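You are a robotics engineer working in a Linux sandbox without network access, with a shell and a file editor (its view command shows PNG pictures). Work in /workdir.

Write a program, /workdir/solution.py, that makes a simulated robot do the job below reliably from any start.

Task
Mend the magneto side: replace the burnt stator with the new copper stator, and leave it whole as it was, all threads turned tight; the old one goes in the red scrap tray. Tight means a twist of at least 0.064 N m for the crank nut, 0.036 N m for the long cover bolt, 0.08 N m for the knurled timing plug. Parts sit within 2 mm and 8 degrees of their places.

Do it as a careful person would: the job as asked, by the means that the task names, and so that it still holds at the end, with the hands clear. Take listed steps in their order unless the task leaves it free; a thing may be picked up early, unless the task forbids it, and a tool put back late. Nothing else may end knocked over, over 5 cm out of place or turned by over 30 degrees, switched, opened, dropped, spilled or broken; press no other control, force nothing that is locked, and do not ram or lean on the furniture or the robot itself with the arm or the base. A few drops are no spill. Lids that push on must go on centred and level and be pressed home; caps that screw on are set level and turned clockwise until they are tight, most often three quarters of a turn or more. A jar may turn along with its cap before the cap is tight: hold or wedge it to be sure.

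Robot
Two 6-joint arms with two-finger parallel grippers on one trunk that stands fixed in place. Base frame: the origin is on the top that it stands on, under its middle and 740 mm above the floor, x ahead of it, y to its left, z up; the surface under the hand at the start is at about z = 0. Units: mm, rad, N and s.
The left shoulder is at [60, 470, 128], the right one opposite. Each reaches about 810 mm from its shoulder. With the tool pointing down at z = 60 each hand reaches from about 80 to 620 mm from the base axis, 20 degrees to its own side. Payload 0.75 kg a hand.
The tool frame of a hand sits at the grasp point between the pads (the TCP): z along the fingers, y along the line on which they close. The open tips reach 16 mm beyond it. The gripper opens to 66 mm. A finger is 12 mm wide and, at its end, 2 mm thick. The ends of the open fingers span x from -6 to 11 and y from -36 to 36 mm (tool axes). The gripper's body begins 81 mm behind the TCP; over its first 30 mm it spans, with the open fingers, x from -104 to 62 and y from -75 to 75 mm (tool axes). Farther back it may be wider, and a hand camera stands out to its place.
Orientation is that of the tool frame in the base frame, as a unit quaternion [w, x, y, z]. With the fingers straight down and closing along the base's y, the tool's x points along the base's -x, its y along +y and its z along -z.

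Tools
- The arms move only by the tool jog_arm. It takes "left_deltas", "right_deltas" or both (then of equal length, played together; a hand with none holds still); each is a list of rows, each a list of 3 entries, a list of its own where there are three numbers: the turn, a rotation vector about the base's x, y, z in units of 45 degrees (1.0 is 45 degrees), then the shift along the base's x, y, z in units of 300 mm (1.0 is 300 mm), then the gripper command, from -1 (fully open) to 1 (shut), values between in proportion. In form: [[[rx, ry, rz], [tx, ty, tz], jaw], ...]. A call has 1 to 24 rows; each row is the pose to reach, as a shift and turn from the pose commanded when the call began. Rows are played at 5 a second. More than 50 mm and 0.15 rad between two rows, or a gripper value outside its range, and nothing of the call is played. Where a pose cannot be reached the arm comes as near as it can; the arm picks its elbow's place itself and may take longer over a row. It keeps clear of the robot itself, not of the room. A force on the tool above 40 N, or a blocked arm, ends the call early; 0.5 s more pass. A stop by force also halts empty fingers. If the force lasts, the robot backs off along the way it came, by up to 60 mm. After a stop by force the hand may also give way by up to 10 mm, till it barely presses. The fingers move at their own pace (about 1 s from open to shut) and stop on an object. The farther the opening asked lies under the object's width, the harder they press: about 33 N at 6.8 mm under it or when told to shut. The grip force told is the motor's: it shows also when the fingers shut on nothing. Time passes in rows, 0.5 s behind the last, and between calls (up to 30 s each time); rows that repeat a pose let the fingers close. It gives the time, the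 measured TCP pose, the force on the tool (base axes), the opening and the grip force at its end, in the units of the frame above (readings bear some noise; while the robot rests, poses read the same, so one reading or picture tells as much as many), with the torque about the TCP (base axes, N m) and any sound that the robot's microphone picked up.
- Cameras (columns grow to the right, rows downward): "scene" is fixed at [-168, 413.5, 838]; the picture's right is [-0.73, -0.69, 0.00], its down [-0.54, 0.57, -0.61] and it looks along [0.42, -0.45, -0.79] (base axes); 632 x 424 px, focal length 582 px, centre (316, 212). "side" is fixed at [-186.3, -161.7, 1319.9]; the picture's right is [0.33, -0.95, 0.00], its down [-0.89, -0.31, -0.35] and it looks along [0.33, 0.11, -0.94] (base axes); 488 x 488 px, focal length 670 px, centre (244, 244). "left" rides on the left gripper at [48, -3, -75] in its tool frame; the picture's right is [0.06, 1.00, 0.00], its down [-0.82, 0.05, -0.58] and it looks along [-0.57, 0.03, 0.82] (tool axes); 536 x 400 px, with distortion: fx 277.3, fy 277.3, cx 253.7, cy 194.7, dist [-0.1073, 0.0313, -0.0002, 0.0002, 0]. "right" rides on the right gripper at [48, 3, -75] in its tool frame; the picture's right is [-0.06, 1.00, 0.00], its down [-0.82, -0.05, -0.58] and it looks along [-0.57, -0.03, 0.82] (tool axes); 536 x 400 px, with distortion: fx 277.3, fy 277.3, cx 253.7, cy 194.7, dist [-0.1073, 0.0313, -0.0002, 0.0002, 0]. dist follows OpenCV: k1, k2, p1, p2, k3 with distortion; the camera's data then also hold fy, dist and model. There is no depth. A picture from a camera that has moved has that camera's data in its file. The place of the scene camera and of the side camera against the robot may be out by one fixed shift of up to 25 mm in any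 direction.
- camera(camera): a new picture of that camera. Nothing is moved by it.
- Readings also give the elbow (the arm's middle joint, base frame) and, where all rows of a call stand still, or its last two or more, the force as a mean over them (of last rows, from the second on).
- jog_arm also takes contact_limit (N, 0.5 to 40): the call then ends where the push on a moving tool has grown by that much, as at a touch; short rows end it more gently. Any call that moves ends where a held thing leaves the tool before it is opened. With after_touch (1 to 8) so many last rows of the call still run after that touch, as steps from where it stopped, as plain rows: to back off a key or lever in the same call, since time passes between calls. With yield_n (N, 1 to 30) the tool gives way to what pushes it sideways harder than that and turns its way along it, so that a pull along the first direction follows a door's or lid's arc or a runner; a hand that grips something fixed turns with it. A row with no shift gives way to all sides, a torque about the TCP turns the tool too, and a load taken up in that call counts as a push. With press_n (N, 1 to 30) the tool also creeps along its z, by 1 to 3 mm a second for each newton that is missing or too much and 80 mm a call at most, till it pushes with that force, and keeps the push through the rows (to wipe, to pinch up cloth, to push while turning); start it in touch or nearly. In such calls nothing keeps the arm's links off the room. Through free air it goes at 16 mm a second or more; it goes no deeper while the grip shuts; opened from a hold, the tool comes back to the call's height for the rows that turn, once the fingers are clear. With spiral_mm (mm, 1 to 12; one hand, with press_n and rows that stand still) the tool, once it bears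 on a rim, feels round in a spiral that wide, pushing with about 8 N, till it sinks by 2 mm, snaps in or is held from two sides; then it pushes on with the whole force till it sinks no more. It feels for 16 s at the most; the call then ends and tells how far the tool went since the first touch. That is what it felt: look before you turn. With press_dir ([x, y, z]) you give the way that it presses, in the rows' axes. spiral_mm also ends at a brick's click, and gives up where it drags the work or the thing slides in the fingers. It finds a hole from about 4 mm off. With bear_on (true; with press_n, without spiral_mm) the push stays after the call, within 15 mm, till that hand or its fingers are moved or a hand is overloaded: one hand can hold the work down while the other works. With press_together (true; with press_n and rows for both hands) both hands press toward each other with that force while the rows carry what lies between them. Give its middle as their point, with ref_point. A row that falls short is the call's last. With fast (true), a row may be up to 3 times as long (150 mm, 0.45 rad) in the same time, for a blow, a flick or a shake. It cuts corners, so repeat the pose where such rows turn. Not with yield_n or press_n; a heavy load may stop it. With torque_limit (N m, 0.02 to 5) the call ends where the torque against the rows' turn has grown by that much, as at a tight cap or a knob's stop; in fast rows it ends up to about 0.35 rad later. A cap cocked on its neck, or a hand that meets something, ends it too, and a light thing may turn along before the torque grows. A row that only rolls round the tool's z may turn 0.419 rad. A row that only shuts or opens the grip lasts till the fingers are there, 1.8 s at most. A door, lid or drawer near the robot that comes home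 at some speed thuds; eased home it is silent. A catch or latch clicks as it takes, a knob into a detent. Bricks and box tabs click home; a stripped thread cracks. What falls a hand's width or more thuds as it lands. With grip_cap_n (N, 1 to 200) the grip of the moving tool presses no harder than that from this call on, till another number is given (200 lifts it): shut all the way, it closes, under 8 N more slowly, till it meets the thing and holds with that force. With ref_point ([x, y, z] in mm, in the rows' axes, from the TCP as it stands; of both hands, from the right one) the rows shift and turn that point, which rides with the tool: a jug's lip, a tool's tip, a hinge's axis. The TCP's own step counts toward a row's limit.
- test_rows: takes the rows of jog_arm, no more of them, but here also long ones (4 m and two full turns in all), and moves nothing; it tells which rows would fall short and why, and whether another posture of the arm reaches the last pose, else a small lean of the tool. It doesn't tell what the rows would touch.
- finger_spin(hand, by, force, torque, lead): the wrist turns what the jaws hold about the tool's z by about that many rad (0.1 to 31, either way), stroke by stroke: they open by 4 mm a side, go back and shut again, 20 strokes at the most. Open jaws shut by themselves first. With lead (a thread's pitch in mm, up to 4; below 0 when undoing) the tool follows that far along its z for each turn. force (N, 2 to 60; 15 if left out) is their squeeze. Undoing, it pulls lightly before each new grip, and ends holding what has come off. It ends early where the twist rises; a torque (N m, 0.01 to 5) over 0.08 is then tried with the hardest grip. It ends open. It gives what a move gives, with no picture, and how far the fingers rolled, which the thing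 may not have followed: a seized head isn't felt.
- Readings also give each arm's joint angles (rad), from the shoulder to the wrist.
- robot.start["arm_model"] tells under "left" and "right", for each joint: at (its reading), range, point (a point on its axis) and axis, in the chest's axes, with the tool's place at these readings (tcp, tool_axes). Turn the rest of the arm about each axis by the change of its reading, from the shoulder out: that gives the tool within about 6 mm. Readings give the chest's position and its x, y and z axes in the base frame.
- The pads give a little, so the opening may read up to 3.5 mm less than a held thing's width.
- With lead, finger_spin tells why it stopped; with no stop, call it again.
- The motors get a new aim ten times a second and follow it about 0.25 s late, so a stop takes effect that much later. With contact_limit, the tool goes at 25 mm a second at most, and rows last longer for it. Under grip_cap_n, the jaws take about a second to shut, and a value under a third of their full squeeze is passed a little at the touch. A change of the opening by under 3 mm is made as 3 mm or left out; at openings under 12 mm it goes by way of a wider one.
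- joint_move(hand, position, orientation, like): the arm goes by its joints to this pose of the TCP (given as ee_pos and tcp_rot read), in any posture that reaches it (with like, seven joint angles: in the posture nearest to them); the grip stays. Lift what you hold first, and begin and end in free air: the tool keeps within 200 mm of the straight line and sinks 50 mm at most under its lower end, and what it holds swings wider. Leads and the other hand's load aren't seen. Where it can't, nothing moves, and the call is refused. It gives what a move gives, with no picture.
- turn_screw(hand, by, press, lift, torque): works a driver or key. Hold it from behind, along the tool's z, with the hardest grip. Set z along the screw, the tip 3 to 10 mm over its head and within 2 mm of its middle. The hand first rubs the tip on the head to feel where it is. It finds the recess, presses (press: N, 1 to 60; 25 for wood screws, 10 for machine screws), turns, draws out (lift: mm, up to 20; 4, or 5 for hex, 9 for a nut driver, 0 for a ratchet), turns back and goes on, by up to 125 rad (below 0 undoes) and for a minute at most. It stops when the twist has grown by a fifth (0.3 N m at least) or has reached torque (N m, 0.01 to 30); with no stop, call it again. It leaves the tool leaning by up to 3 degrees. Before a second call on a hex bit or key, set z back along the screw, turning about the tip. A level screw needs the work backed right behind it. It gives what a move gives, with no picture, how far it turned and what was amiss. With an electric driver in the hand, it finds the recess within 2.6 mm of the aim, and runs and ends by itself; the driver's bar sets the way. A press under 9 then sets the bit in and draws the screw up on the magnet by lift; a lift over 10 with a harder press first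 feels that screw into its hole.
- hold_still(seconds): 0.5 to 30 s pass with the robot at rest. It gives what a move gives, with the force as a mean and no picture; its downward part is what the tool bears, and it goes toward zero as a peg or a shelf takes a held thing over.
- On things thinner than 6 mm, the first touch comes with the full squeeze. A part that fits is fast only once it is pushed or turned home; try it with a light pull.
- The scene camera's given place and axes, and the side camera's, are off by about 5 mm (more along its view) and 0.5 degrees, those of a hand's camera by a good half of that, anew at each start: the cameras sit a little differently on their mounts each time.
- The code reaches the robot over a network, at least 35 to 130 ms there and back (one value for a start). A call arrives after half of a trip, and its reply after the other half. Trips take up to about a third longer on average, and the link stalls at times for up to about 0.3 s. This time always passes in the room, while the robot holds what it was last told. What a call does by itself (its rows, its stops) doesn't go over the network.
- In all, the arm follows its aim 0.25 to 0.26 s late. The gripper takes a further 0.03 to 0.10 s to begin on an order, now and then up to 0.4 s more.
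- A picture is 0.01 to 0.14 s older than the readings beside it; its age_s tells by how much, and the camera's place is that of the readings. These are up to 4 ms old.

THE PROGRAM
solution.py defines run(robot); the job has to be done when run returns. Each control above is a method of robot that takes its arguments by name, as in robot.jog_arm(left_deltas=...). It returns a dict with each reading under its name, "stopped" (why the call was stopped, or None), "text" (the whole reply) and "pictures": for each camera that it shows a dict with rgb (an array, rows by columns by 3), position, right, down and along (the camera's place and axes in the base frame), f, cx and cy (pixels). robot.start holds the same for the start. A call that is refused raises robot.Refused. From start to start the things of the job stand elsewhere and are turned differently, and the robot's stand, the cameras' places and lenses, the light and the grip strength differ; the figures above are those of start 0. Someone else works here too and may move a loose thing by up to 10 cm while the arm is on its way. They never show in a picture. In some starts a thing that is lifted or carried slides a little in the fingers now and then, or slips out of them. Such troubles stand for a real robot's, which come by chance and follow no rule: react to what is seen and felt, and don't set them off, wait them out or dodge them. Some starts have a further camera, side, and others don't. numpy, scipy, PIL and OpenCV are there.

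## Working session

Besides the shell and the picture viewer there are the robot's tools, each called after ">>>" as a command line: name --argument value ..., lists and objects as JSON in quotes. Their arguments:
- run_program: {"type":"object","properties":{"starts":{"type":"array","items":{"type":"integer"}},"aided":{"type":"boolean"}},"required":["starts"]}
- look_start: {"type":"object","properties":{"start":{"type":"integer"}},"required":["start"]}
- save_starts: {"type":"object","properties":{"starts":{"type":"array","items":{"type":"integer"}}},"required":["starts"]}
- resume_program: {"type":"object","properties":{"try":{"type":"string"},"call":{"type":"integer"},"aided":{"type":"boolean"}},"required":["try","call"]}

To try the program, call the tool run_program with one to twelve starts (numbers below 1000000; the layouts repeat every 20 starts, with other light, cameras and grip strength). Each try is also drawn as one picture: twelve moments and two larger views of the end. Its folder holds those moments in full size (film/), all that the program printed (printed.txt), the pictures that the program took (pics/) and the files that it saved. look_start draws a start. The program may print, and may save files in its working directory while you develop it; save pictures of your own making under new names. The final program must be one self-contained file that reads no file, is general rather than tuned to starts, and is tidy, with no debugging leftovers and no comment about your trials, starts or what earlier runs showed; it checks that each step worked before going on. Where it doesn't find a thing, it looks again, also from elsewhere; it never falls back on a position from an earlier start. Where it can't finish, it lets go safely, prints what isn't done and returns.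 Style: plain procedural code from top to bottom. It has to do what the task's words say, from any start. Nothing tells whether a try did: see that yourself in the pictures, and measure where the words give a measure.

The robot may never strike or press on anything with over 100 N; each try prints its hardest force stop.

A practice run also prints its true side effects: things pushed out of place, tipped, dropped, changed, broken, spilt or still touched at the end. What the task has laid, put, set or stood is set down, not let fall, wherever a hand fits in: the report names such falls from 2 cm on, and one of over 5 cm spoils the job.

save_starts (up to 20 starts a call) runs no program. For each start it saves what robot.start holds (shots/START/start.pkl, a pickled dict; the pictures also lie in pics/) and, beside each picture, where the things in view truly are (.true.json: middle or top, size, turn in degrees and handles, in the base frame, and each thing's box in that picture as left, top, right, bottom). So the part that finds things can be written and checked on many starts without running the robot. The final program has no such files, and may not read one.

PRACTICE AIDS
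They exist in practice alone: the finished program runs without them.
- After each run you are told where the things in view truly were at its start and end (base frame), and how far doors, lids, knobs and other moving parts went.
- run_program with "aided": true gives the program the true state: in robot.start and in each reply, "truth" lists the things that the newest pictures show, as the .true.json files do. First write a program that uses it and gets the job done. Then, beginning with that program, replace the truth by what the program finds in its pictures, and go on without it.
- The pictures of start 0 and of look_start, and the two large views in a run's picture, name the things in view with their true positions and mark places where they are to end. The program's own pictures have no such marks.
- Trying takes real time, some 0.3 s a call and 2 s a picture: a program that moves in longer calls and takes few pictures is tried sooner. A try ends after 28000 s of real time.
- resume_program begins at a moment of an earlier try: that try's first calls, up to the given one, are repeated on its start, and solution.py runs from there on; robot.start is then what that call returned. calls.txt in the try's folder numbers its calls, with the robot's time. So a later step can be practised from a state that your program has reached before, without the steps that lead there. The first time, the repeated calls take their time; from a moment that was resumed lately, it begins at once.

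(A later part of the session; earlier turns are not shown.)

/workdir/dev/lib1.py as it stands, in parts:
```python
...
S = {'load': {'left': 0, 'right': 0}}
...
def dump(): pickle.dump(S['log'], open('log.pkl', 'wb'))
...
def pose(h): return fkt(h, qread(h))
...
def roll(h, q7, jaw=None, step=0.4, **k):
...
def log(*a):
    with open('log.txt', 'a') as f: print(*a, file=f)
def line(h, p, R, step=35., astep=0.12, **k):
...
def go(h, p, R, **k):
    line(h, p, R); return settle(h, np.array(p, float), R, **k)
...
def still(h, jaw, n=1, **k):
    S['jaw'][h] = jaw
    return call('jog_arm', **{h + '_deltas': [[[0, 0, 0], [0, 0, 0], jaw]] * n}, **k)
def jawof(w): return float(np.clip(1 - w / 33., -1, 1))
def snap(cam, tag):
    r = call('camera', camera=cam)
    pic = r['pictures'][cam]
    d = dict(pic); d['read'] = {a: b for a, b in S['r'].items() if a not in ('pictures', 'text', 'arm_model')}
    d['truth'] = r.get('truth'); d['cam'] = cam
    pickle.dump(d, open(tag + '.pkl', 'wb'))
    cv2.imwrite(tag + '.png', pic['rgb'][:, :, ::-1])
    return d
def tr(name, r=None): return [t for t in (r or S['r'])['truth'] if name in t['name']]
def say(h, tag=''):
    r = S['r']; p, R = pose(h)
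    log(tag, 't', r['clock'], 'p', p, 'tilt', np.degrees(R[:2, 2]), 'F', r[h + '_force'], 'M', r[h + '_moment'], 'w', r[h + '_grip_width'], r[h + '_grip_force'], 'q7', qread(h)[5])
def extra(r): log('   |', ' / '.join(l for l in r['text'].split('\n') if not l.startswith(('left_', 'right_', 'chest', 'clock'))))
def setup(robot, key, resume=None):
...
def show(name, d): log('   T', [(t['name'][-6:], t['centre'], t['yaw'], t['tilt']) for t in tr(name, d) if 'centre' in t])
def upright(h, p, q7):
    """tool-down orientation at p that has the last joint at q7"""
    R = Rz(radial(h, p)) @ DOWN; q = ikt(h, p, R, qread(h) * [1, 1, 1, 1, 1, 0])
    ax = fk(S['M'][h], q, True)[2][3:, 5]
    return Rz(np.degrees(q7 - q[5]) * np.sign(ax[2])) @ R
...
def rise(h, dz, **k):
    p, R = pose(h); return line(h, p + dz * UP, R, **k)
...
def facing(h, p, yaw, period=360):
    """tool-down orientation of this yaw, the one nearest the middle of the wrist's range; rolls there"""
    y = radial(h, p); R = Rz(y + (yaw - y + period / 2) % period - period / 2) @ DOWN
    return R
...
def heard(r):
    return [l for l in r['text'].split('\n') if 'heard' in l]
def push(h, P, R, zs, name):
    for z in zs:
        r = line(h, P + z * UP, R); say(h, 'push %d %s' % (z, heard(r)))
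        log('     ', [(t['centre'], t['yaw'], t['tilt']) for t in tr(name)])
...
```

```bash
cd /workdir; cat dev/sfm.py | head -60; cat dev/fitcase2.py; cat dev/fitfinger.py; cat dev/mont.py; ls runs/026_start16; tail -30 runs/026_start16/log.txt; python dev/mont.py /tmp/m.png 3 1 runs/026_start16/{sher649,w1,w2,a3,b0,b3}.png
```

```text
exec(open('/workdir/dev/base0.py').read())
import glob, sys, scipy.sparse as sp, scipy.sparse.linalg as spl
def camRT(d):
    R = np.array([d['right'], d['down'], d['along']]).T
    u, _, vt = np.linalg.svd(R); return u @ vt, np.array(d['position'], float)
def Kd(d): return np.array([[d['f'], 0, d['cx']], [0, d.get('fy', d['f']), d['cy']], [0, 0, 1.]]), np.array(d.get('dist', np.zeros(5)), float)
def undist(d, uv):
    K, D = Kd(d)
    return cv2.undistortPointsIter(np.asarray(uv, float).reshape(-1, 1, 2), K, D, None, None, (3, 30, 1e-8)).reshape(-1, 2)
def fingermask(ds):
    g = np.array([cv2.GaussianBlur(d['rgb'].astype(np.float32), (0, 0), 1) for d in ds])
    dark = (g.max(3) < 105) & (g[..., 1] - g[..., 0] < 4)
    m = (dark.mean(0) > 0.8).astype(np.uint8)
    return cv2.dilate(m, np.ones((13, 13), np.uint8))
def feats(d, mask):
    g = cv2.cvtColor(d['rgb'], cv2.COLOR_RGB2GRAY)
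    g = cv2.createCLAHE(3, (6, 6)).apply(cv2.GaussianBlur(g, (0, 0), 0.6))
    s = cv2.SIFT_create(1100, contrastThreshold=0.015, enable_precise_upscale=True)
    k, de = s.detectAndCompute(g, (1 - mask) * 255)
    de = np.sqrt(de / de.sum(1, keepdims=True))
    uv = np.array([a.pt for a in k])
    return uv, undist(d, uv), de.astype(np.float32), np.array([a.size for a in k])
def skew(v):
    return np.array([[0, -v[2], v[1]], [v[2], 0, -v[0]], [-v[1], v[0], 0]])
CACHE = {}
def match(fa, fb, Ta, Tb, tol):
    da = np.c_[fa[1], np.ones(len(fa[1]))] @ Ta[0].T; db = np.c_[fb[1], np.ones(len(fb[1]))] @ Tb[0].T
    da /= np.linalg.norm(da, axis=1)[:, None]; db /= np.linalg.norm(db, axis=1)[:, None]
    key = (id(fa), id(fb))
    if key not in CACHE:
        sim = fa[2] @ fb[2].T
        j = sim.argmax(1); i = np.arange(len(j)); best = sim[i, j]
        mutual = best >= sim.max(0)[j]
        sim[i, j] = -1
        d1 = np.sqrt(np.maximum(0, 2 - 2 * best)); d2 = np.sqrt(np.maximum(0, 2 - 2 * sim.max(1)))
        ok = mutual & (d1 < 0.82 * d2)
        CACHE[key] = i[ok], j[ok]
    i, j = CACHE[key]
    b = Tb[1] - Ta[1]; n = np.cross(da[i], db[j]); 
    L = np.linalg.norm(b)
    if L > 15:
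        na = np.cross(b / L, da[i]); na /= np.linalg.norm(na, axis=1)[:, None]
        ok = np.abs((na * db[j]).sum(1)) < tol + (3 if tol>0.02 else 0.3) / L
    else: ok = np.linalg.norm(n, axis=1) < 0.2
    return i[ok], j[ok]
def triang(Ts, xs):
    A = np.zeros((3, 3)); b = np.zeros(3)
    for (R, t), x in zip(Ts, xs):
        v = R @ np.r_[x, 1]; v /= np.linalg.norm(v); P = np.eye(3) - np.outer(v, v); A += P; b += P @ t
    return np.linalg.solve(A + 1e-9 * np.eye(3), b), np.linalg.eigvalsh(A)[0]
def ba(Rs, ts, X, ci, pi, x, w, R0, t0, iters=15, c=0.7, f=277., sp_=15., sr=0.15):
    nc, npt = len(Rs), len(X); lam = 1e-4
    def res(Rs, ts, X):
        P = np.einsum('nji,nj->ni', Rs[ci], X[pi] - ts[ci]); return P, (P[:, :2] / P[:, 2:] - x) * f * w[:, None]
    def pri(Rs, ts): return np.c_[Rot.from_matrix(np.einsum('nij,nkj->nik', Rs, R0)).as_rotvec() / sr, (ts - t0) / sp_] * 0.3
    def cost(Rs, ts, X):
        P, r = res(Rs, ts, X); return (c * c * np.log1p((r ** 2).sum(1) / c / c)).sum() + (pri(Rs, ts) ** 2).sum()
    cur = cost(Rs, ts, X)
    for it in range(iters):
        P, r = res(Rs, ts, X); W = np.sqrt(1 / (1 + (r ** 2).sum(1) / c / c))
exec(open('/workdir/dev/vis0.py').read())
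reg={k:(f,R,t,None,n,np.zeros((1,3))) for k,(f,R,t,n) in pickle.load(open('/workdir/dev/reg2.pkl','rb')).items()}
BOLT=[80*np.array([np.cos(a),np.sin(a)]) for a in np.radians([92,212,332])]
P0=dict(poly=[-92,56,-94,-60,-74,-150,-20,-178,62,-172,96,-60,92,62,32,102,-31,99],zs=[48.5,20,1],cov=[69,112],plug=[14.7,139],bolt=[5.3,124],sw=[-45,-125,9.5,73],col=[25,-132,12.5,86],shaft=[6.5,88],
        h1=[-75,-85,3.7,54],h2=[70,-98,3.7,54],h3=[50,-160,3.7,54],bp=list(np.ravel(BOLT)))
keys=list(P0); x0=np.concatenate([np.array(P0[k],float) for k in keys]); idx=np.cumsum([0]+[len(P0[k]) for k in keys])
def unpack(x): return {k:x[idx[i]:idx[i+1]] for i,k in enumerate(keys)}
def build(x,t,m0):
    m=unpack(x); P=[];N=[];Sg=[];nm=[]
    def add(p,n,s,name): P.append(p);N.append(n);Sg.append(np.tile(s,(len(p),1)));nm.extend([name]*len(p))
    V=m['poly'].reshape(-1,2); V0=m0['poly'].reshape(-1,2)
    for i in range(9):
        a,b=V[i],V[(i+1)%9]; a0,b0=V0[i],V0[(i+1)%9]; L=np.linalg.norm(b0-a0); n=np.array([b0[1]-a0[1],a0[0]-b0[0]])/L
        s=np.arange(9,L-9,5)/L; face=(t[:2]-a0)@n
        if -8<face<25: continue
        add(np.c_[a+s[:,None]*(b-a)+n*m['zs'][2]*(face>0),s*0+m['zs'][int(face>0)]],np.tile(np.r_[n,0],(len(s),1)),[0.3,1,0],'bot' if face>0 else 'top')
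    def ring(c,r,n,s,name): p=circ([0,0,0],1,n); add(p*r+c,p,s,name)
    ring([0,0,m['cov'][1]],m['cov'][0],60,[0,0,0],'cov'); ring([0,0,m['plug'][1]],m['plug'][0],24,[0,0,0],'plug')
    for b in m['bp'].reshape(3,2): ring([*b,m['bolt'][1]],m['bolt'][0],12,[0,0,0],'bolt')
    ring(m['sw'][[0,1,3]],m['sw'][2],16,[0,-1,0],'sw'); ring(m['col'][[0,1,3]],m['col'][2],20,[0,0,1],'col'); ring([*m['col'][:2],m['shaft'][1]],m['shaft'][0],14,[0.3,0,-1],'shaft')
    for k in('h1','h2','h3'): ring(m[k][[0,1,3]],m[k][2],10,[-1,0,0],k)
    return np.vstack(P),np.vstack(N),np.vstack(Sg).astype(float),np.array(nm)
CYL=[(0,0,70,52,110),(0,0,22,117,128),(0,0,16,128,139),(25,-132,28,62,72),(25,-132,14,62,84),(-45,-125,11,52,71)]+[(*b,9,52,124) for b in BOLT]+[(-70,42,10,52,75),(66,50,10,52,75)]
views=[]
for si,(s,(files,Rs,ts,X,n,TP)) in enumerate(reg.items()):
    ds=[pickle.load(open(f,'rb')) for f in files]
    masks={c:fingermask([d for d in ds if d['cam']==c]) for c in('left','right')}
    for k,d in enumerate(ds):
        if n[k]>60 and not ('/a0' in files[k] and k%12): views.append((si,d,prep(d),masks[d['cam']],Rs[k],ts[k],files[k]))
def tf(y,R,t): g=rv(y[:3]); return g@R,(g@(t-[0,0,80]))*(1+y[6])+[0,0,80]+y[3:6]
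Y=np.zeros((4,7)); x=x0.copy()
for reach in (3,3,2,2,2):
    m0=unpack(x.copy()); A=[]
    for v in views:
        R,t=tf(Y[v[0]],v[4],v[5]); P,N,Sg,nm=build(x,t,m0)
        e,n,ok,b=find_edges(v[1],v[2],v[3],R,t,P,N,Sg,reach); ok&=~hidden(P,t,CYL)
        far=((P-t)[:,:2]*N[:,:2]).sum(1)/np.linalg.norm(P-t,axis=1)
        ok&=~(np.isin(nm,['sw','col','cov'])&(far<-0.05))
        A.append((t,e,n,ok,nm))
    nx=len(x); H=np.zeros((nx+28,nx+28)); g=np.zeros(nx+28); allr=[];alln=[]
    for v,(t0,e,n,ok,nm) in zip(views,A):
        if ok.sum()<5: continue
        si=v[0]; P=build(x,t0,m0)[0][ok]
        def f(P,y): R,t=tf(y,v[4],v[5]); return ((proj(v[1],R,t,P)-e[ok])*n[ok]).sum(1)
        r=f(P,Y[si]); J=np.zeros((len(r),nx+28))
        for i in range(nx): xx=x.copy(); xx[i]+=1e-3; J[:,i]=(f(build(xx,t0,m0)[0][ok],Y[si])-r)/1e-3
        for i in range(7): y=Y[si].copy(); y[i]+=1e-5; J[:,nx+7*si+i]=(f(P,y)-r)/1e-5
        w=1/(1+(r/(reach/5))**2); H+=J.T@(J*w[:,None]); g+=J.T@(w*r); allr+=list(r); alln+=list(nm[ok])
    sd=np.full(nx,5.)
    for k,ii in (('plug',[1]),('bolt',[1]),('sw',[0,1]),('col',[0,1,3]),('bp',range(6))): sd[idx[keys.index(k)]+np.array(ii)]=0.03
    H[:nx,:nx]+=np.diag(1/sd**2); g[:nx]+=(x-x0)/sd**2
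    dx=-np.linalg.solve(H,g); x+=dx[:nx]; Y+=dx[nx:].reshape(4,7)
    allr=np.array(allr); alln=np.array(alln)
    print(reach,{str(k):(int((alln==k).sum()),round(float(np.median(np.abs(allr[alln==k]))),2)) for k in sorted(set(alln))},flush=True)
for k,v in unpack(x).items(): print(k,v)
print(np.degrees(Y[:,:3]),Y[:,3:6],Y[:,6]*100)
out={}
for si,(s,(files,Rs,ts,X,n,TP)) in enumerate(reg.items()):
    T=[tf(Y[si],R,t) for R,t in zip(Rs,ts)]; TP=np.array([tf(Y[si],np.eye(3),p)[1] for p in TP]); print('table z',np.median(TP[:,2]))
    out[s]=(files,np.array([a for a,b in T]),np.array([b for a,b in T]),n)
pickle.dump(out,open('/workdir/dev/reg2.pkl','wb'))
ims=[]
for v,(t0,e,n,ok,nm) in list(zip(views,A))[3::17][:6]:
    im=cv2.resize(v[1]['rgb'][:,:,::-1],None,fx=2,fy=2,interpolation=cv2.INTER_CUBIC); R,t=tf(Y[v[0]],v[4],v[5])
    for p,o in zip(proj(v[1],R,t,build(x,t0,m0)[0]),ok):
        if np.abs(p).max()<2000: cv2.circle(im,tuple(np.round(p*2+.5).astype(int)),1,(0,0,255) if o else (255,0,0),-1)
    ims.append(im[:560,50:-50])
cv2.imwrite('/tmp/m0.png',np.vstack([np.hstack(ims[i:i+2]) for i in(0,2,4)]))
exec(open('/workdir/dev/vis0.py').read())
MOUNT={'left':((47.44,-3.02,-75.25),(-0.49,-0.4615,1.4591)),'right':((47.81,2.45,-75.18),(-0.4688,-0.4974,1.5742))}
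cal=pickle.load(open('/workdir/dev/cal0.pkl','rb'))
cams=[(s,h) for s in (16,2,10,8) for h in('left','right')]
V=[]
for ci,(s,h) in enumerate(cams):
    for i in range(4):
        d=pickle.load(open(f'/workdir/runs/006_start{s}/f{h[0]}{i}.pkl','rb')); V.append((ci,h,d,prep(d),d['read'][h+'_grip_width']))
print([v[4] for v in V[:8]])
def fing(m,w):
    P=[];N=[]
    for s in(-1,1):
        A=np.array([m[0],s*(w/2+m[1]),16]); B=np.array([-m[0],s*(w/2+m[1]),16]); O=np.array([m[0],s*(w/2+m[6]),16])
        do=np.array([m[2],s*m[3],-1]); di=np.array([m[4],s*m[5],-1])
        for a,dv,ts,n in((O,do,np.linspace(2,16,10),[0,0,1]),(B,A-B,np.linspace(.15,.85,6),[0,-s,0]),(B,di,np.linspace(2,24,10),[0,-s,0])):
            for t in ts: P.append(a+t*dv); N.append(np.r_[n,dv])
    return np.array(P),np.array(N,float)
def cam(h,y): return rv(y[3:6])@rv(MOUNT[h][1]),np.array(MOUNT[h][0])+y[:3]
x=np.r_[5,0,0.3,0.55,-0.15,0.03,0.5,np.zeros(48)]; x0=x.copy()
for ci,(s,h) in enumerate(cams):
    best=[]
    for dx in np.arange(-6,6.1,1):
      for dy in np.arange(-5,5.1,1):
        for dz in np.arange(-6,6.1,2):
            sc=0; R,t=cam(h,np.r_[dx,dy,dz,0,0,0])
            for v in V[4*ci:4*ci+4:3]:
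                P,N=CACHE.setdefault(v[4],None) or fing(x,v[4]); CACHE[v[4]]=(P,N)
                sc+=np.clip(np.linalg.norm(samp(v[3],proj(v[2],R,t,P+N[:,:3]*.7))-samp(v[3],proj(v[2],R,t,P-N[:,:3]*.7)),axis=1),0,.08).sum()
            best.append((sc,dx,dy,dz))
    x[7+6*ci:10+6*ci]=max(best)[1:]
for reach in(8,6,4,3,2,2):
    A=[]
    for ci,h,d,im,w in V:
        R,t=cam(h,x[7+6*ci:13+6*ci]); P,N=fing(x,w)
        A.append(find_edges(d,im,np.zeros(im.shape[:2],np.uint8),R,t,P,N,np.zeros((len(P),3)),reach))
    def res(x,raw=0):
        o=[]
        for (ci,h,d,im,w),(e,n,ok,b) in zip(V,A):
            R,t=cam(h,x[7+6*ci:13+6*ci]); o.append(((proj(d,R,t,fing(x,w)[0])-e)*n).sum(1)*ok)
        if raw: return np.array(o)
        return np.r_[np.ravel(o)/0.3,(x[7:].reshape(-1,6)/[4,4,4,.004,.004,.004]).ravel(),(x-x0)[:7]/[5,2,.3,.3,.3,.2,2]]
    x,C=gauss(res,x,4,c=reach)
    print(reach,x[:7],np.median(np.abs(res(x,1))))
np.set_printoptions(precision=3); print(x[:7],np.sqrt(np.diag(C))[:7]); np.set_printoptions(precision=2)
print(np.median(res(x,1),0))
for ci,(s,h) in enumerate(cams):
    y=x[7+6*ci:13+6*ci]; c=cal.get((s if s!=8 else 3,h)); print(s,h,y[:3],np.degrees(y[3:]),'' if c is None else (c[6:9]*100,np.degrees(c[9:12])))
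import sys, cv2, numpy as np
out, cols, sc = sys.argv[1], int(sys.argv[2]), float(sys.argv[3])
fs = sys.argv[4:]
ims = []
for f in fs:
    im = cv2.imread(f); im = cv2.resize(im, None, fx=sc, fy=sc, interpolation=cv2.INTER_CUBIC if sc > 1 else cv2.INTER_AREA)
    cv2.putText(im, f.split('/')[-1][:-4], (4, 16), 0, 0.55, (0, 255, 255), 2); ims.append(im)
H = max(i.shape[0] for i in ims); W = max(i.shape[1] for i in ims)
ims = [np.pad(i, ((0, H - i.shape[0]), (0, W - i.shape[1]), (0, 0))) for i in ims]
while len(ims) % cols: ims.append(np.zeros_like(ims[0]))
cv2.imwrite(out, np.vstack([np.hstack(ims[i:i + cols]) for i in range(0, len(ims), cols)]))
a3.pkl
a3.png
b0.pkl
b0.png
b2.pkl
b2.png
b3.pkl
b3.png
calls.txt
film
film.png
flyw680.pkl
flyw680.png
log.pkl
log.txt
pics
printed.txt
sher649.pkl
sher649.png
solution.py
w1.pkl
w1.png
w2.pkl
w2.png
      [([245.0, 61.0, 98.0], -90.0, 1)]
push 117 [] t 1025.8 p [246.98  57.87 118.7 ] tilt [ 0.26 -0.17] F [-2.6, 4.3, -6.2] M [-0.4, -0.21, -0.01] w 28.5 32.9 q7 0.115
      [([245.0, 61.0, 93.0], -90.0, 1)]
push 112 [] t 1027.0 p [246.96  57.93 114.71] tilt [ 0.26 -0.17] F [-3.1, 8.6, -5.8] M [-0.35, -0.2, -0.05] w 28.5 33.4 q7 0.117
      [([245.0, 61.0, 89.0], -90.0, 1)]
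push 107 [] t 1028.3 p [247.12  57.57 110.  ] tilt [ 0.31 -0.28] F [-2.0, 6.6, -3.7] M [-0.18, -0.06, -0.05] w 28.5 33.2 q7 0.117
      [([245.0, 61.0, 84.0], -90.0, 1)]
push 102 [] t 1029.5 p [247.11  57.57 105.17] tilt [ 0.35 -0.38] F [0.7, 1.5, -3.0] M [0.02, 0.0, -0.01] w 28.5 32.7 q7 0.117
      [([245.0, 61.0, 79.0], -90.0, 1)]
push 98 [] t 1030.8 p [246.81  57.29 101.34] tilt [ 0.25 -0.43] F [0.6, -1.1, 0.2] M [0.06, 0.09, 0.02] w 28.5 33.1 q7 0.117
      [([245.0, 60.0, 75.0], -90.0, 1)]
push 94 [] t 1032.0 p [247.24  57.27 101.43] tilt [ 0.51 -0.75] F [1.9, -3.8, 5.4] M [0.26, 0.11, 0.04] w 28.5 33.4 q7 0.115
      [([245.0, 60.0, 75.0], -90.0, 0)]
699
F 5 [] t 1033.8 p [247.26  57.22 101.36] tilt [ 0.63 -1.01] F [5.8, -10.8, 12.3] M [0.42, 0.21, 0.02] w 28.5 33.4 q7 0.115
   T [('ywheel', [245.0, 60.0, 75.0], -90.0, 0)]
F 8 [] t 1035.5 p [247.26  57.22 101.36] tilt [ 0.63 -1.01] F [1.1, -3.6, 14.3] M [0.24, 0.14, 0.01] w 28.5 33.7 q7 0.115
   T [('ywheel', [245.0, 60.0, 75.0], -90.0, 0)]
F 11 [] t 1037.2 p [247.23  57.3  101.08] tilt [ 0.63 -1.01] F [-1.0, 0.0, 16.1] M [-0.22, -0.05, 0.02] w 28.5 33.5 q7 0.115
   T [('ywheel', [245.0, 60.0, 75.0], -90.0, 0)]
[]
   T [('ywheel', [245.0, 60.0, 75.0], -90.0, 0)]
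   T [('washer', [99.0, 133.0, 2.0], -78.0, 0)]
706
[[ 2.    0.65 -0.86  0.51]
 [ 0.    0.4  -0.59  0.38]
 [ 1.    0.72 -0.39  0.37]
 [ 4.    0.8  -1.12  0.38]
 [ 7.    0.3  -0.2   0.21]
 [ 1.    0.41 -1.    0.27]]
```

View /tmp/m.png

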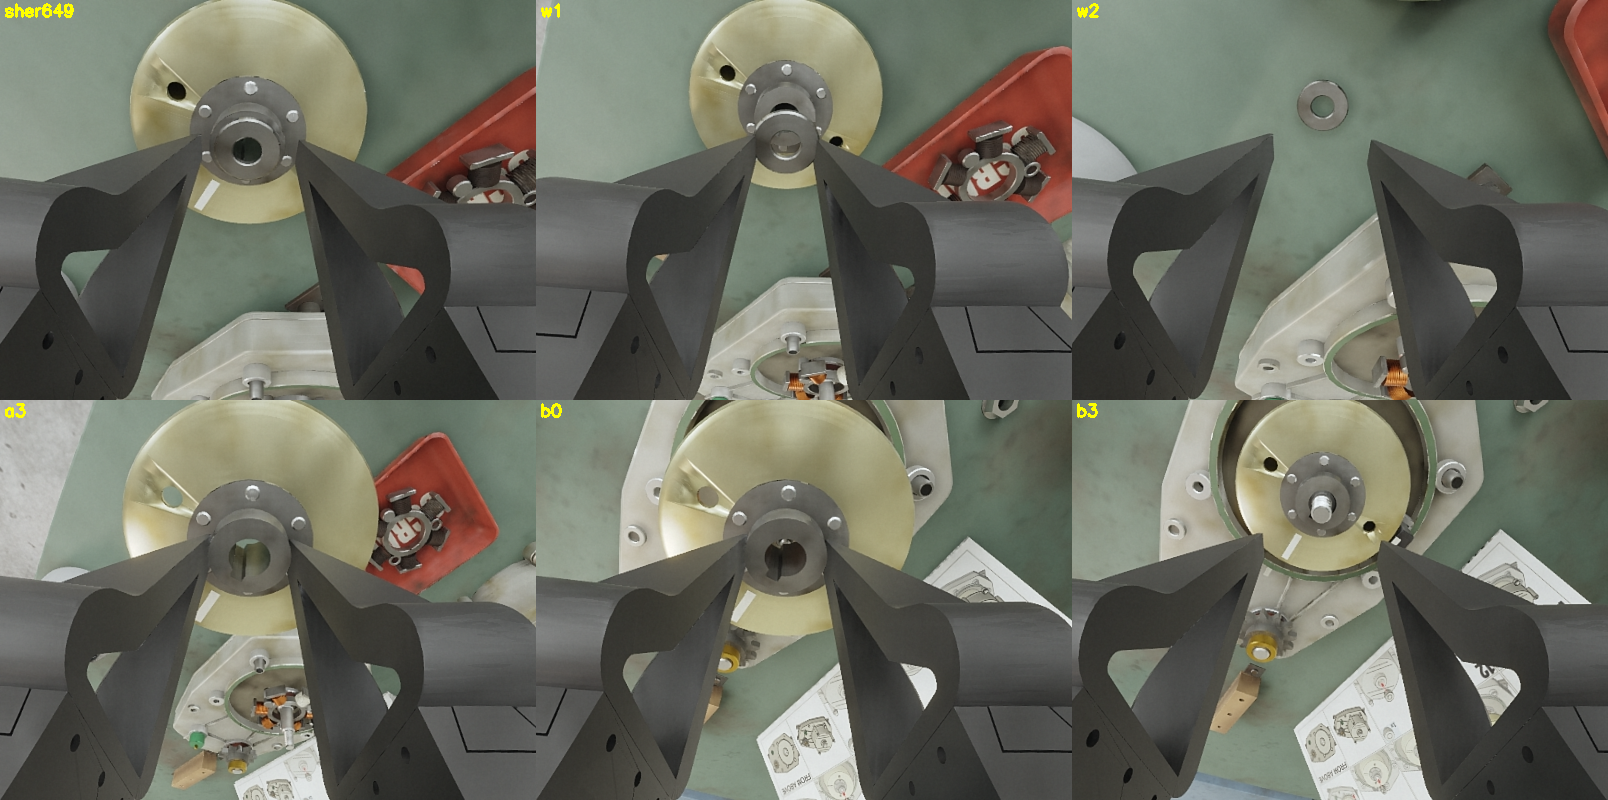

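View /workdir/start0/pics/000_scene.png

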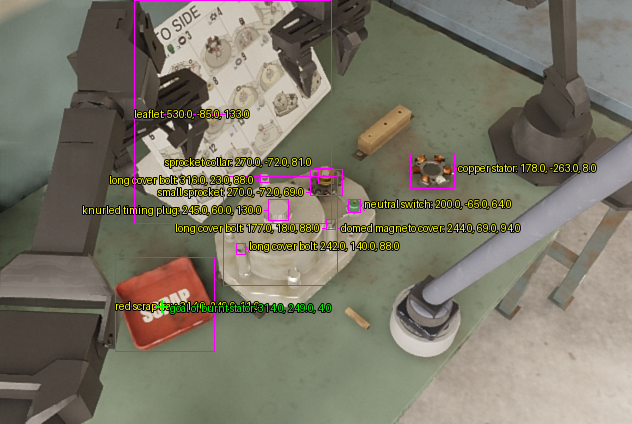

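```bash
cd /workdir; cat >> dev/lib1.py <<'EOF'
def pinch(h, G, R, name, w=36, cap=200):
    line(h, G + 40 * UP, R, jaw=jawof(w)); go(h, G + 10 * UP, R, tol=1); go(h, G, R, ztol=0.6); say(h, 'at'); snap(h, name[-4:] + '%d' % len(S['log']))
    still(h, 1., 1, grip_cap_n=cap); say(h, 'shut'); show(name, S['r'])
EOF
cat > /tmp/p.py <<'EOF'
def run(robot):
    setup(robot, 16, ('026_start16', 706)); E = np.array([245, 60, 0.]); h = 'left'
    d = snap(h, 'a0'); log([(t['name'], t.get('centre')) for t in d['truth']])
    W = np.array([99, 133, 0.]); R = facing(h, W, -56)
    line(h, W + 160 * UP, R, jaw=jawof(36)); line(h, W + 70 * UP, R); d = snap(h, 'a1'); show('washer', d)
    W = np.array([*tr('washer', d)[0]['centre'][:2], 0])
    pinch(h, W + 16.4 * UP, R, 'washer'); rise(h, 30); d = snap(h, 'a2'); show('washer', d); say(h)
    off = np.array(tr('washer', d)[0]['centre']) - pose(h)[0]; log('off', off, off @ pose(h)[1])
    G = E - off * [1, 1, 0]
    line(h, W + 140 * UP, R); line(h, G + 140 * UP, R); go(h, G + 129 * UP, R, tol=.6); d = snap(h, 'a3'); show('washer', d); say(h); log(len(S['log']))
    for z in (125, 121, 117, 113, 110):
        push(h, G, R, (z,), 'washer')
    d = snap(h, 'a4'); r = still(h, jawof(36)); log(heard(r)); rise(h, 50); d = snap(h, 'a5'); show('washer', d); log(len(S['log']))
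    N = np.array([342, 188, 0.]); R = facing(h, N, -17, 60)
    line(h, N + 160 * UP, R, jaw=jawof(32)); line(h, N + 70 * UP, R); d = snap(h, 'b0'); show('nut', d)
    pinch(h, N + 18.5 * UP, R, 'nut', 32); rise(h, 30); d = snap(h, 'b1'); show('nut', d); say(h)
    off = np.array(tr('nut', d)[0]['centre']) - pose(h)[0]; log('off', off, off @ pose(h)[1])
    line(h, N + 150 * UP, R); log(len(S['log']))
    R2 = upright(h, E + 140 * UP, 2.7); roll(h, 2.7); d = snap(h, 'b2'); show('nut', d); say(h)
    off = np.array(tr('nut', d)[0]['centre']) - pose(h)[0]; log('off', off, off @ pose(h)[1])
    G = E; R = R2
    line(h, G + 150 * UP, R); go(h, G + 134 * UP, R, tol=.6); d = snap(h, 'b3'); show('nut', d); say(h); log(len(S['log']))
    for z in (130, 126, 123, 121):
        push(h, G, R, (z,), 'nut')
    d = snap(h, 'b4'); log(len(S['log']))
    r = roll(h, -2.7, torque_limit=0.15); say(h, 'rolled'); extra(r); d = snap(h, 'b5'); show('nut', d)
    still(h, jawof(32)); d = snap(h, 'b6'); show('nut', d)
    log(len(S['log'])); log(np.array(S['stat']))
    dump()
EOF
cat dev/lib1.py /tmp/p.py > solution.py
```

```text
(no output)
```

>>> resume_program --try "026_start16" --call 706 --aided true

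```text
start 16: the program ran to its end; ended at 1170 s after 99 calls; force stops 0; side effects: none; picture: runs/027_start16/film.png
truly, at the start (base frame, mm): small sprocket middle [270.0, -72.0, 69.0], turned -90.0 degrees; domed magneto cover middle [244.0, 69.0, 94.0], turned -90.0 degrees; neutral switch middle [200.0, -65.0, 64.0], turned -90.0 degrees; copper stator middle [61.0, -233.0, 8.0], turned 158.0 degrees; sprocket collar middle [270.0, -72.0, 81.0], turned -90.0 degrees; long cover bolt middle [316.0, 22.0, 88.0], turned -90.0 degrees; long cover bolt middle [242.0, 140.0, 88.0], turned -90.0 degrees; long cover bolt middle [177.0, 18.0, 88.0], turned -90.0 degrees; knurled timing plug middle [245.0, 60.0, 130.0], turned -90.0 degrees; mag scrap top [210.0, 274.0, 4.0], turned -95.0 degrees; red scrap tray middle [210.0, 274.0, 11.0], turned -95.0 degrees; leaflet middle [513.0, -98.0, 133.0], turned -88.0 degrees
truly, at the end (base frame, mm): small flywheel middle [245.0, 60.0, 75.0], turned -90.0 degrees; thick washer middle [244.0, 60.0, 96.0], turned -79.0 degrees; small sprocket middle [270.0, -72.0, 69.0], turned -90.0 degrees; hollow dowel middle [309.0, 110.0, 60.0], turned -87.0 degrees; hollow dowel middle [175.0, 100.0, 60.0], turned -86.0 degrees; domed magneto cover middle [410.0, 317.0, 34.0], turned -90.0 degrees; neutral switch middle [200.0, -65.0, 64.0], turned -90.0 degrees; copper stator middle [245.0, 60.0, 66.0], turned -91.0 degrees; pick-up coil middle [303.0, 60.0, 64.0], turned -90.0 degrees; sprocket collar middle [270.0, -72.0, 81.0], turned -90.0 degrees; crank nut middle [290.0, 206.0, 6.0], turned -15.0 degrees; long cover bolt middle [481.0, 271.0, 37.0], turned 92.0 degrees; long cover bolt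 middle [343.0, 266.0, 37.0], turned 67.0 degrees; knurled timing plug middle [411.0, 309.0, 70.0], turned -90.0 degrees; burnt stator middle [209.0, 273.0, 12.0], turned -90.0 degrees; mag scrap top [210.0, 274.0, 4.0], turned -95.0 degrees
```

```bash
cd /workdir; cat runs/027_start16/log.txt | cut -c1-220; ls runs/027_start16/*.png;  python dev/mont.py /tmp/m.png 3 1 runs/027_start16/{a2,a3,a5,b0,nut*,b1,b2,b3,b4}.png
```

```text
[('small flywheel', [245.0, 60.0, 75.0]), ('thick washer', [99.0, 133.0, 2.0]), ('small sprocket', [270.0, -72.0, 69.0]), ('hollow dowel', [309.0, 110.0, 60.0]), ('domed magneto cover', [410.0, 317.0, 34.0]), ('oil seal'
   T [('washer', [99.0, 133.0, 2.0], -78.0, 0)]
at t 1070.5 p [ 98.71 133.11  16.96] tilt [ 0.16 -0.1 ] F [-1.1, 4.3, 1.0] M [-0.04, 0.01, 0.0] w 35.5 0.0 q7 0.501
shut t 1071.8 p [ 98.71 133.11  16.96] tilt [ 0.16 -0.1 ] F [-1.1, 5.7, -0.1] M [-0.3, -0.03, 0.0] w 22.1 32.7 q7 0.501
   T [('washer', [100.0, 133.0, 2.0], -79.0, 0)]
   T [('washer', [99.0, 134.0, 30.0], -79.0, 0)]
 t 1073.0 p [ 98.02 133.7   45.5 ] tilt [-0.   -0.23] F [1.3, -5.7, -4.0] M [0.11, 0.09, 0.07] w 22.1 32.7 q7 0.496
off [  0.98   0.3  -15.5 ] [-0.24  1.02 15.5 ]
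   T [('washer', [244.0, 60.0, 112.0], -79.0, 0)]
 t 1095.7 p [243.71  61.11 127.96] tilt [-0.13  0.16] F [-0.5, 1.1, -0.1] M [-0.12, -0.05, -0.02] w 22.1 32.6 q7 0.19
747
push 125 [] t 1097.1 p [244.52  61.22 122.64] tilt [0.1 0.2] F [3.8, -6.9, 3.8] M [0.29, 0.14, 0.0] w 22.1 33.8 q7 0.195
      [([244.0, 60.0, 107.0], -78.0, 1)]
push 121 [] t 1098.3 p [244.67  59.76 122.65] tilt [ 0.26 -0.17] F [-0.2, 1.4, 1.7] M [0.09, 0.06, 0.02] w 22.1 32.9 q7 0.194
      [([245.0, 59.0, 107.0], -78.0, 1)]
STOP stopped in row 3 (left hand): the held thing left the tool; the commanded pose is now the measured one
push 117 [] t 1099.5 p [244.69  61.31 120.01] tilt [0.22 0.06] F [-1.0, 0.8, -0.9] M [-0.15, -0.13, 0.02] w 9.4 33.0 q7 0.192
      [([244.0, 60.0, 96.0], -79.0, 0)]
push 113 [] t 1100.8 p [244.32  61.65 119.77] tilt [ 0.26 -0.17] F [0.5, -1.9, 17.8] M [0.61, 0.2, -0.03] w 9.4 32.9 q7 0.192
      [([244.0, 60.0, 96.0], -79.0, 0)]
push 110 [] t 1102.1 p [244.38  61.52 120.  ] tilt [ 0.52 -0.74] F [-3.8, 10.2, 14.0] M [-0.19, -0.3, -0.04] w 9.4 32.9 q7 0.192
      [([244.0, 60.0, 96.0], -79.0, 0)]
[]
   T [('washer', [244.0, 60.0, 96.0], -79.0, 0)]
756
   T [('nk nut', [290.0, 206.0, 6.0], -15.0, 0)]
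at t 1131.1 p [342.32 186.8   18.79] tilt [ 0.12 -0.16] F [-0.6, 0.0, 2.0] M [0.03, 0.17, 0.09] w 32.4 0.0 q7 0.515
shut t 1132.5 p [342.32 186.8   18.79] tilt [ 0.12 -0.16] F [-1.2, 0.0, 1.1] M [0.04, 0.27, 0.07] w 0.0 23.8 q7 0.515
   T [('nk nut', [290.0, 206.0, 6.0], -15.0, 0)]
   T [('nk nut', [290.0, 206.0, 6.0], -15.0, 0)]
 t 1133.7 p [342.64 186.45  47.21] tilt [ 0.11 -0.16] F [-0.3, 0.2, -5.5] M [-0.14, -0.24, -0.02] w 0.0 23.6 q7 0.515
off [-52.64  19.55 -41.21] [56.15  3.68 41.06]
779
   T [('nk nut', [290.0, 206.0, 6.0], -15.0, 0)]
 t 1137.4 p [341.27 188.82 150.66] tilt [-0.04 -0.17] F [1.5, -1.6, -1.7] M [0.09, 0.17, 0.01] w 0.0 23.6 q7 2.691
off [ -51.27   17.18 -144.66] [-32.68  43.14 144.65]
   T [('nk nut', [290.0, 206.0, 6.0], -15.0, 0)]
 t 1158.4 p [245.39  60.29 133.57] tilt [0.07 0.03] F [0.9, -3.0, 1.6] M [0.28, 0.22, -0.01] w 0.0 23.8 q7 2.698
796
push 130 [] t 1159.8 p [244.28  61.83 128.27] tilt [-0.13  0.2 ] F [-4.3, 9.1, -3.2] M [-0.28, -0.29, -0.03] w 0.0 22.8 q7 2.697
      [([290.0, 206.0, 6.0], -15.0, 0)]
push 126 [] t 1161.1 p [245.01  60.19 125.57] tilt [-0.06  0.04] F [0.6, 0.0, 2.1] M [0.15, 0.06, -0.04] w 0.0 23.4 q7 2.698
      [([290.0, 206.0, 6.0], -15.0, 0)]
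push 123 [] t 1162.3 p [245.56  59.91 125.91] tilt [ 0.23 -0.33] F [3.3, -7.4, 11.9] M [0.45, 0.05, 0.01] w 0.0 23.4 q7 2.7
      [([290.0, 206.0, 6.0], -15.0, 0)]
push 121 [] t 1163.6 p [245.48  60.08 125.93] tilt [ 0.28 -0.44] F [-0.7, 4.5, 5.6] M [-0.3, -0.1, 0.0] w 0.0 23.2 q7 2.7
      [([290.0, 206.0, 6.0], -15.0, 0)]
801
rolled t 1167.2 p [241.97  58.18 125.81] tilt [ 0.1 -0.7] F [-2.0, 0.3, 8.6] M [0.17, 0.02, -0.01] w 0.0 23.5 q7 -2.688
   | left joints allow a turn about the tool's z of: [0.349, -5.76] / stops so far: 3, the hardest at 41 N
   T [('nk nut', [290.0, 206.0, 6.0], -15.0, 0)]
   T [('nk nut', [290.0, 206.0, 6.0], -15.0, 0)]
805
[[ 8.    0.9  -0.72  0.31]
 [ 6.    0.31 -0.56  0.2 ]
 [12.    1.44  1.04  0.21]
 [ 0.    0.91  0.79  0.23]
 [12.    1.24 -0.29  0.36]
 [12.    0.48  0.43  0.11]]
runs/027_start16/a0.png
runs/027_start16/a1.png
runs/027_start16/a2.png
runs/027_start16/a3.png
runs/027_start16/a4.png
runs/027_start16/a5.png
runs/027_start16/b0.png
runs/027_start16/b1.png
runs/027_start16/b2.png
runs/027_start16/b3.png
runs/027_start16/b4.png
runs/027_start16/b5.png
runs/027_start16/b6.png
runs/027_start16/film.png
runs/027_start16/nut774.png
runs/027_start16/sher727.png
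```

View /tmp/m.png

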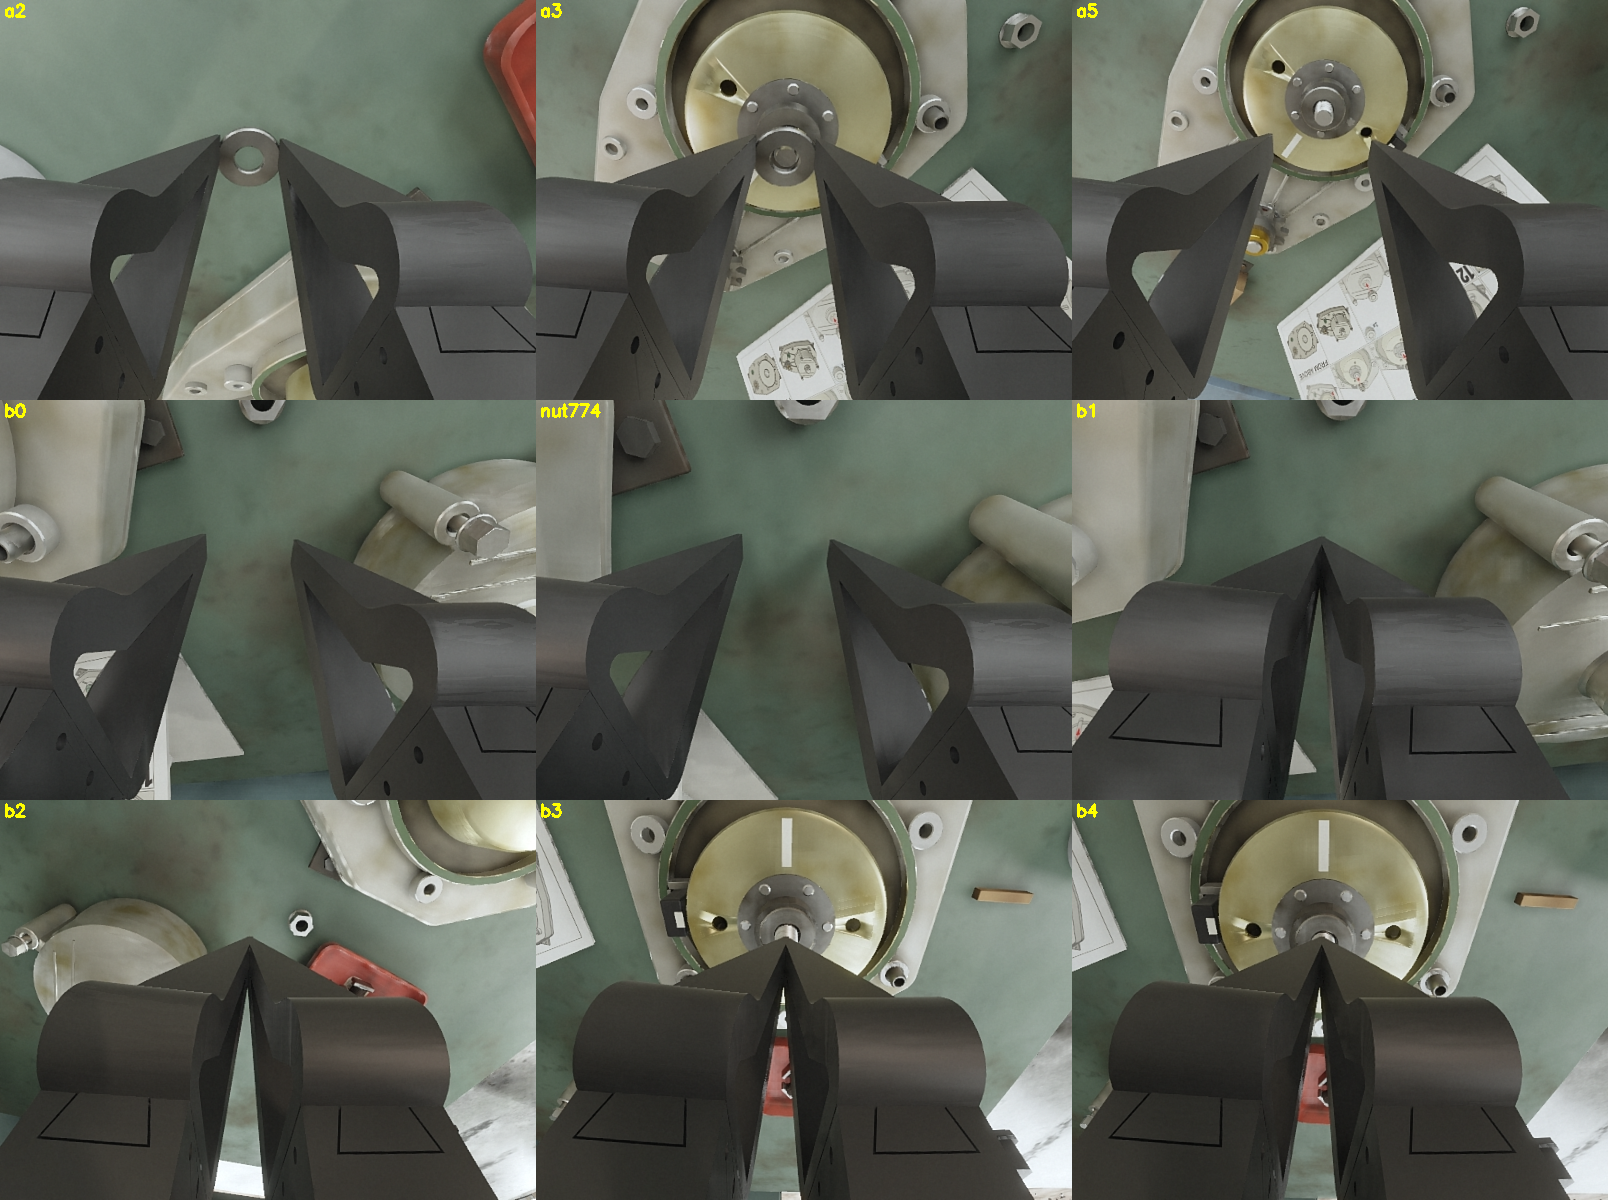

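```bash
cd /workdir; head -1 runs/027_start16/log.txt | tr '(' '\n' | grep -i nut; cat > /tmp/p.py <<'EOF'
def run(robot):
    setup(robot, 16, ('027_start16', 756)); E = np.array([245, 60, 0.]); h = 'left'
    d = snap(h, 'a0'); log([(t['name'], t.get('centre')) for t in d['truth']])
    N = np.array([*tr('nut', d)[0]['centre'][:2], 0]); R = facing(h, N, tr('nut', d)[0]['yaw'], 60)
    line(h, N + 160 * UP, R, jaw=jawof(32)); line(h, N + 70 * UP, R); d = snap(h, 'b0'); show('nut', d)
    N = np.array([*tr('nut', d)[0]['centre'][:2], 0]); R = facing(h, N, tr('nut', d)[0]['yaw'], 60)
    pinch(h, N + 18.5 * UP, R, 'nut', 32); rise(h, 30); d = snap(h, 'b1'); show('nut', d); say(h)
    off = np.array(tr('nut', d)[0]['centre']) - pose(h)[0]; log('off', off, off @ pose(h)[1])
    line(h, N + 150 * UP, R); log(len(S['log']))
    R2 = upright(h, E + 140 * UP, 2.7); roll(h, 2.7); d = snap(h, 'b2'); show('nut', d); say(h)
    off = np.array(tr('nut', d)[0]['centre']) - pose(h)[0]; log('off', off, off @ pose(h)[1])
    G = E; R = R2
    line(h, G + 150 * UP, R); go(h, G + 134 * UP, R, tol=.6, verbose=True); d = snap(h, 'b3'); show('nut', d); say(h); log(len(S['log']))
    for z in (130, 126, 123, 121):
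        push(h, G, R, (z,), 'nut')
    d = snap(h, 'b4'); log(len(S['log']))
    r = roll(h, -2.7, torque_limit=0.15); say(h, 'rolled'); extra(r); d = snap(h, 'b5'); show('nut', d)
    still(h, jawof(32)); d = snap(h, 'b6'); show('nut', d)
    log(len(S['log'])); log(np.array(S['stat']))
    dump()
EOF
cat dev/lib1.py /tmp/p.py > solution.py
```

```text
'crank nut', [342.0, 188.0, 6.0]), 
```

>>> resume_program --try "027_start16" --call 756 --aided true

```text
start 16: the program ran to its end; ended at 1182 s after 59 calls; force stops 0; side effects: none; picture: runs/028_start16/film.png
truly, at the start (base frame, mm): small sprocket middle [270.0, -72.0, 69.0], turned -90.0 degrees; domed magneto cover middle [244.0, 69.0, 94.0], turned -90.0 degrees; neutral switch middle [200.0, -65.0, 64.0], turned -90.0 degrees; copper stator middle [61.0, -233.0, 8.0], turned 158.0 degrees; sprocket collar middle [270.0, -72.0, 81.0], turned -90.0 degrees; long cover bolt middle [316.0, 22.0, 88.0], turned -90.0 degrees; long cover bolt middle [242.0, 140.0, 88.0], turned -90.0 degrees; long cover bolt middle [177.0, 18.0, 88.0], turned -90.0 degrees; knurled timing plug middle [245.0, 60.0, 130.0], turned -90.0 degrees; mag scrap top [210.0, 274.0, 4.0], turned -95.0 degrees; red scrap tray middle [210.0, 274.0, 11.0], turned -95.0 degrees; leaflet middle [513.0, -98.0, 133.0], turned -88.0 degrees
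truly, at the end (base frame, mm): small flywheel middle [245.0, 60.0, 75.0], turned -90.0 degrees; thick washer middle [244.0, 60.0, 96.0], turned -78.0 degrees; small sprocket middle [270.0, -72.0, 69.0], turned -90.0 degrees; hollow dowel middle [309.0, 110.0, 60.0], turned -87.0 degrees; hollow dowel middle [175.0, 100.0, 60.0], turned -86.0 degrees; domed magneto cover middle [410.0, 317.0, 34.0], turned -90.0 degrees; neutral switch middle [200.0, -65.0, 64.0], turned -90.0 degrees; pick-up coil middle [303.0, 60.0, 64.0], turned -90.0 degrees; sprocket collar middle [270.0, -72.0, 81.0], turned -90.0 degrees; crank nut middle [245.0, 60.0, 109.0], turned 143.0 degrees; long cover bolt middle [481.0, 271.0, 37.0], turned 92.0 degrees; long cover bolt middle [408.0, 388.0, 37.0], turned -27.0 degrees; long cover bolt middle [343.0, 266.0, 37.0], turned 67.0 degrees; knurled timing plug middle [411.0, 309.0, 70.0], turned -90.0 degrees; burnt stator middle [209.0, 273.0, 12.0], turned -90.0 degrees; mag scrap top [210.0, 274.0, 4.0], turned -95.0 degrees
```

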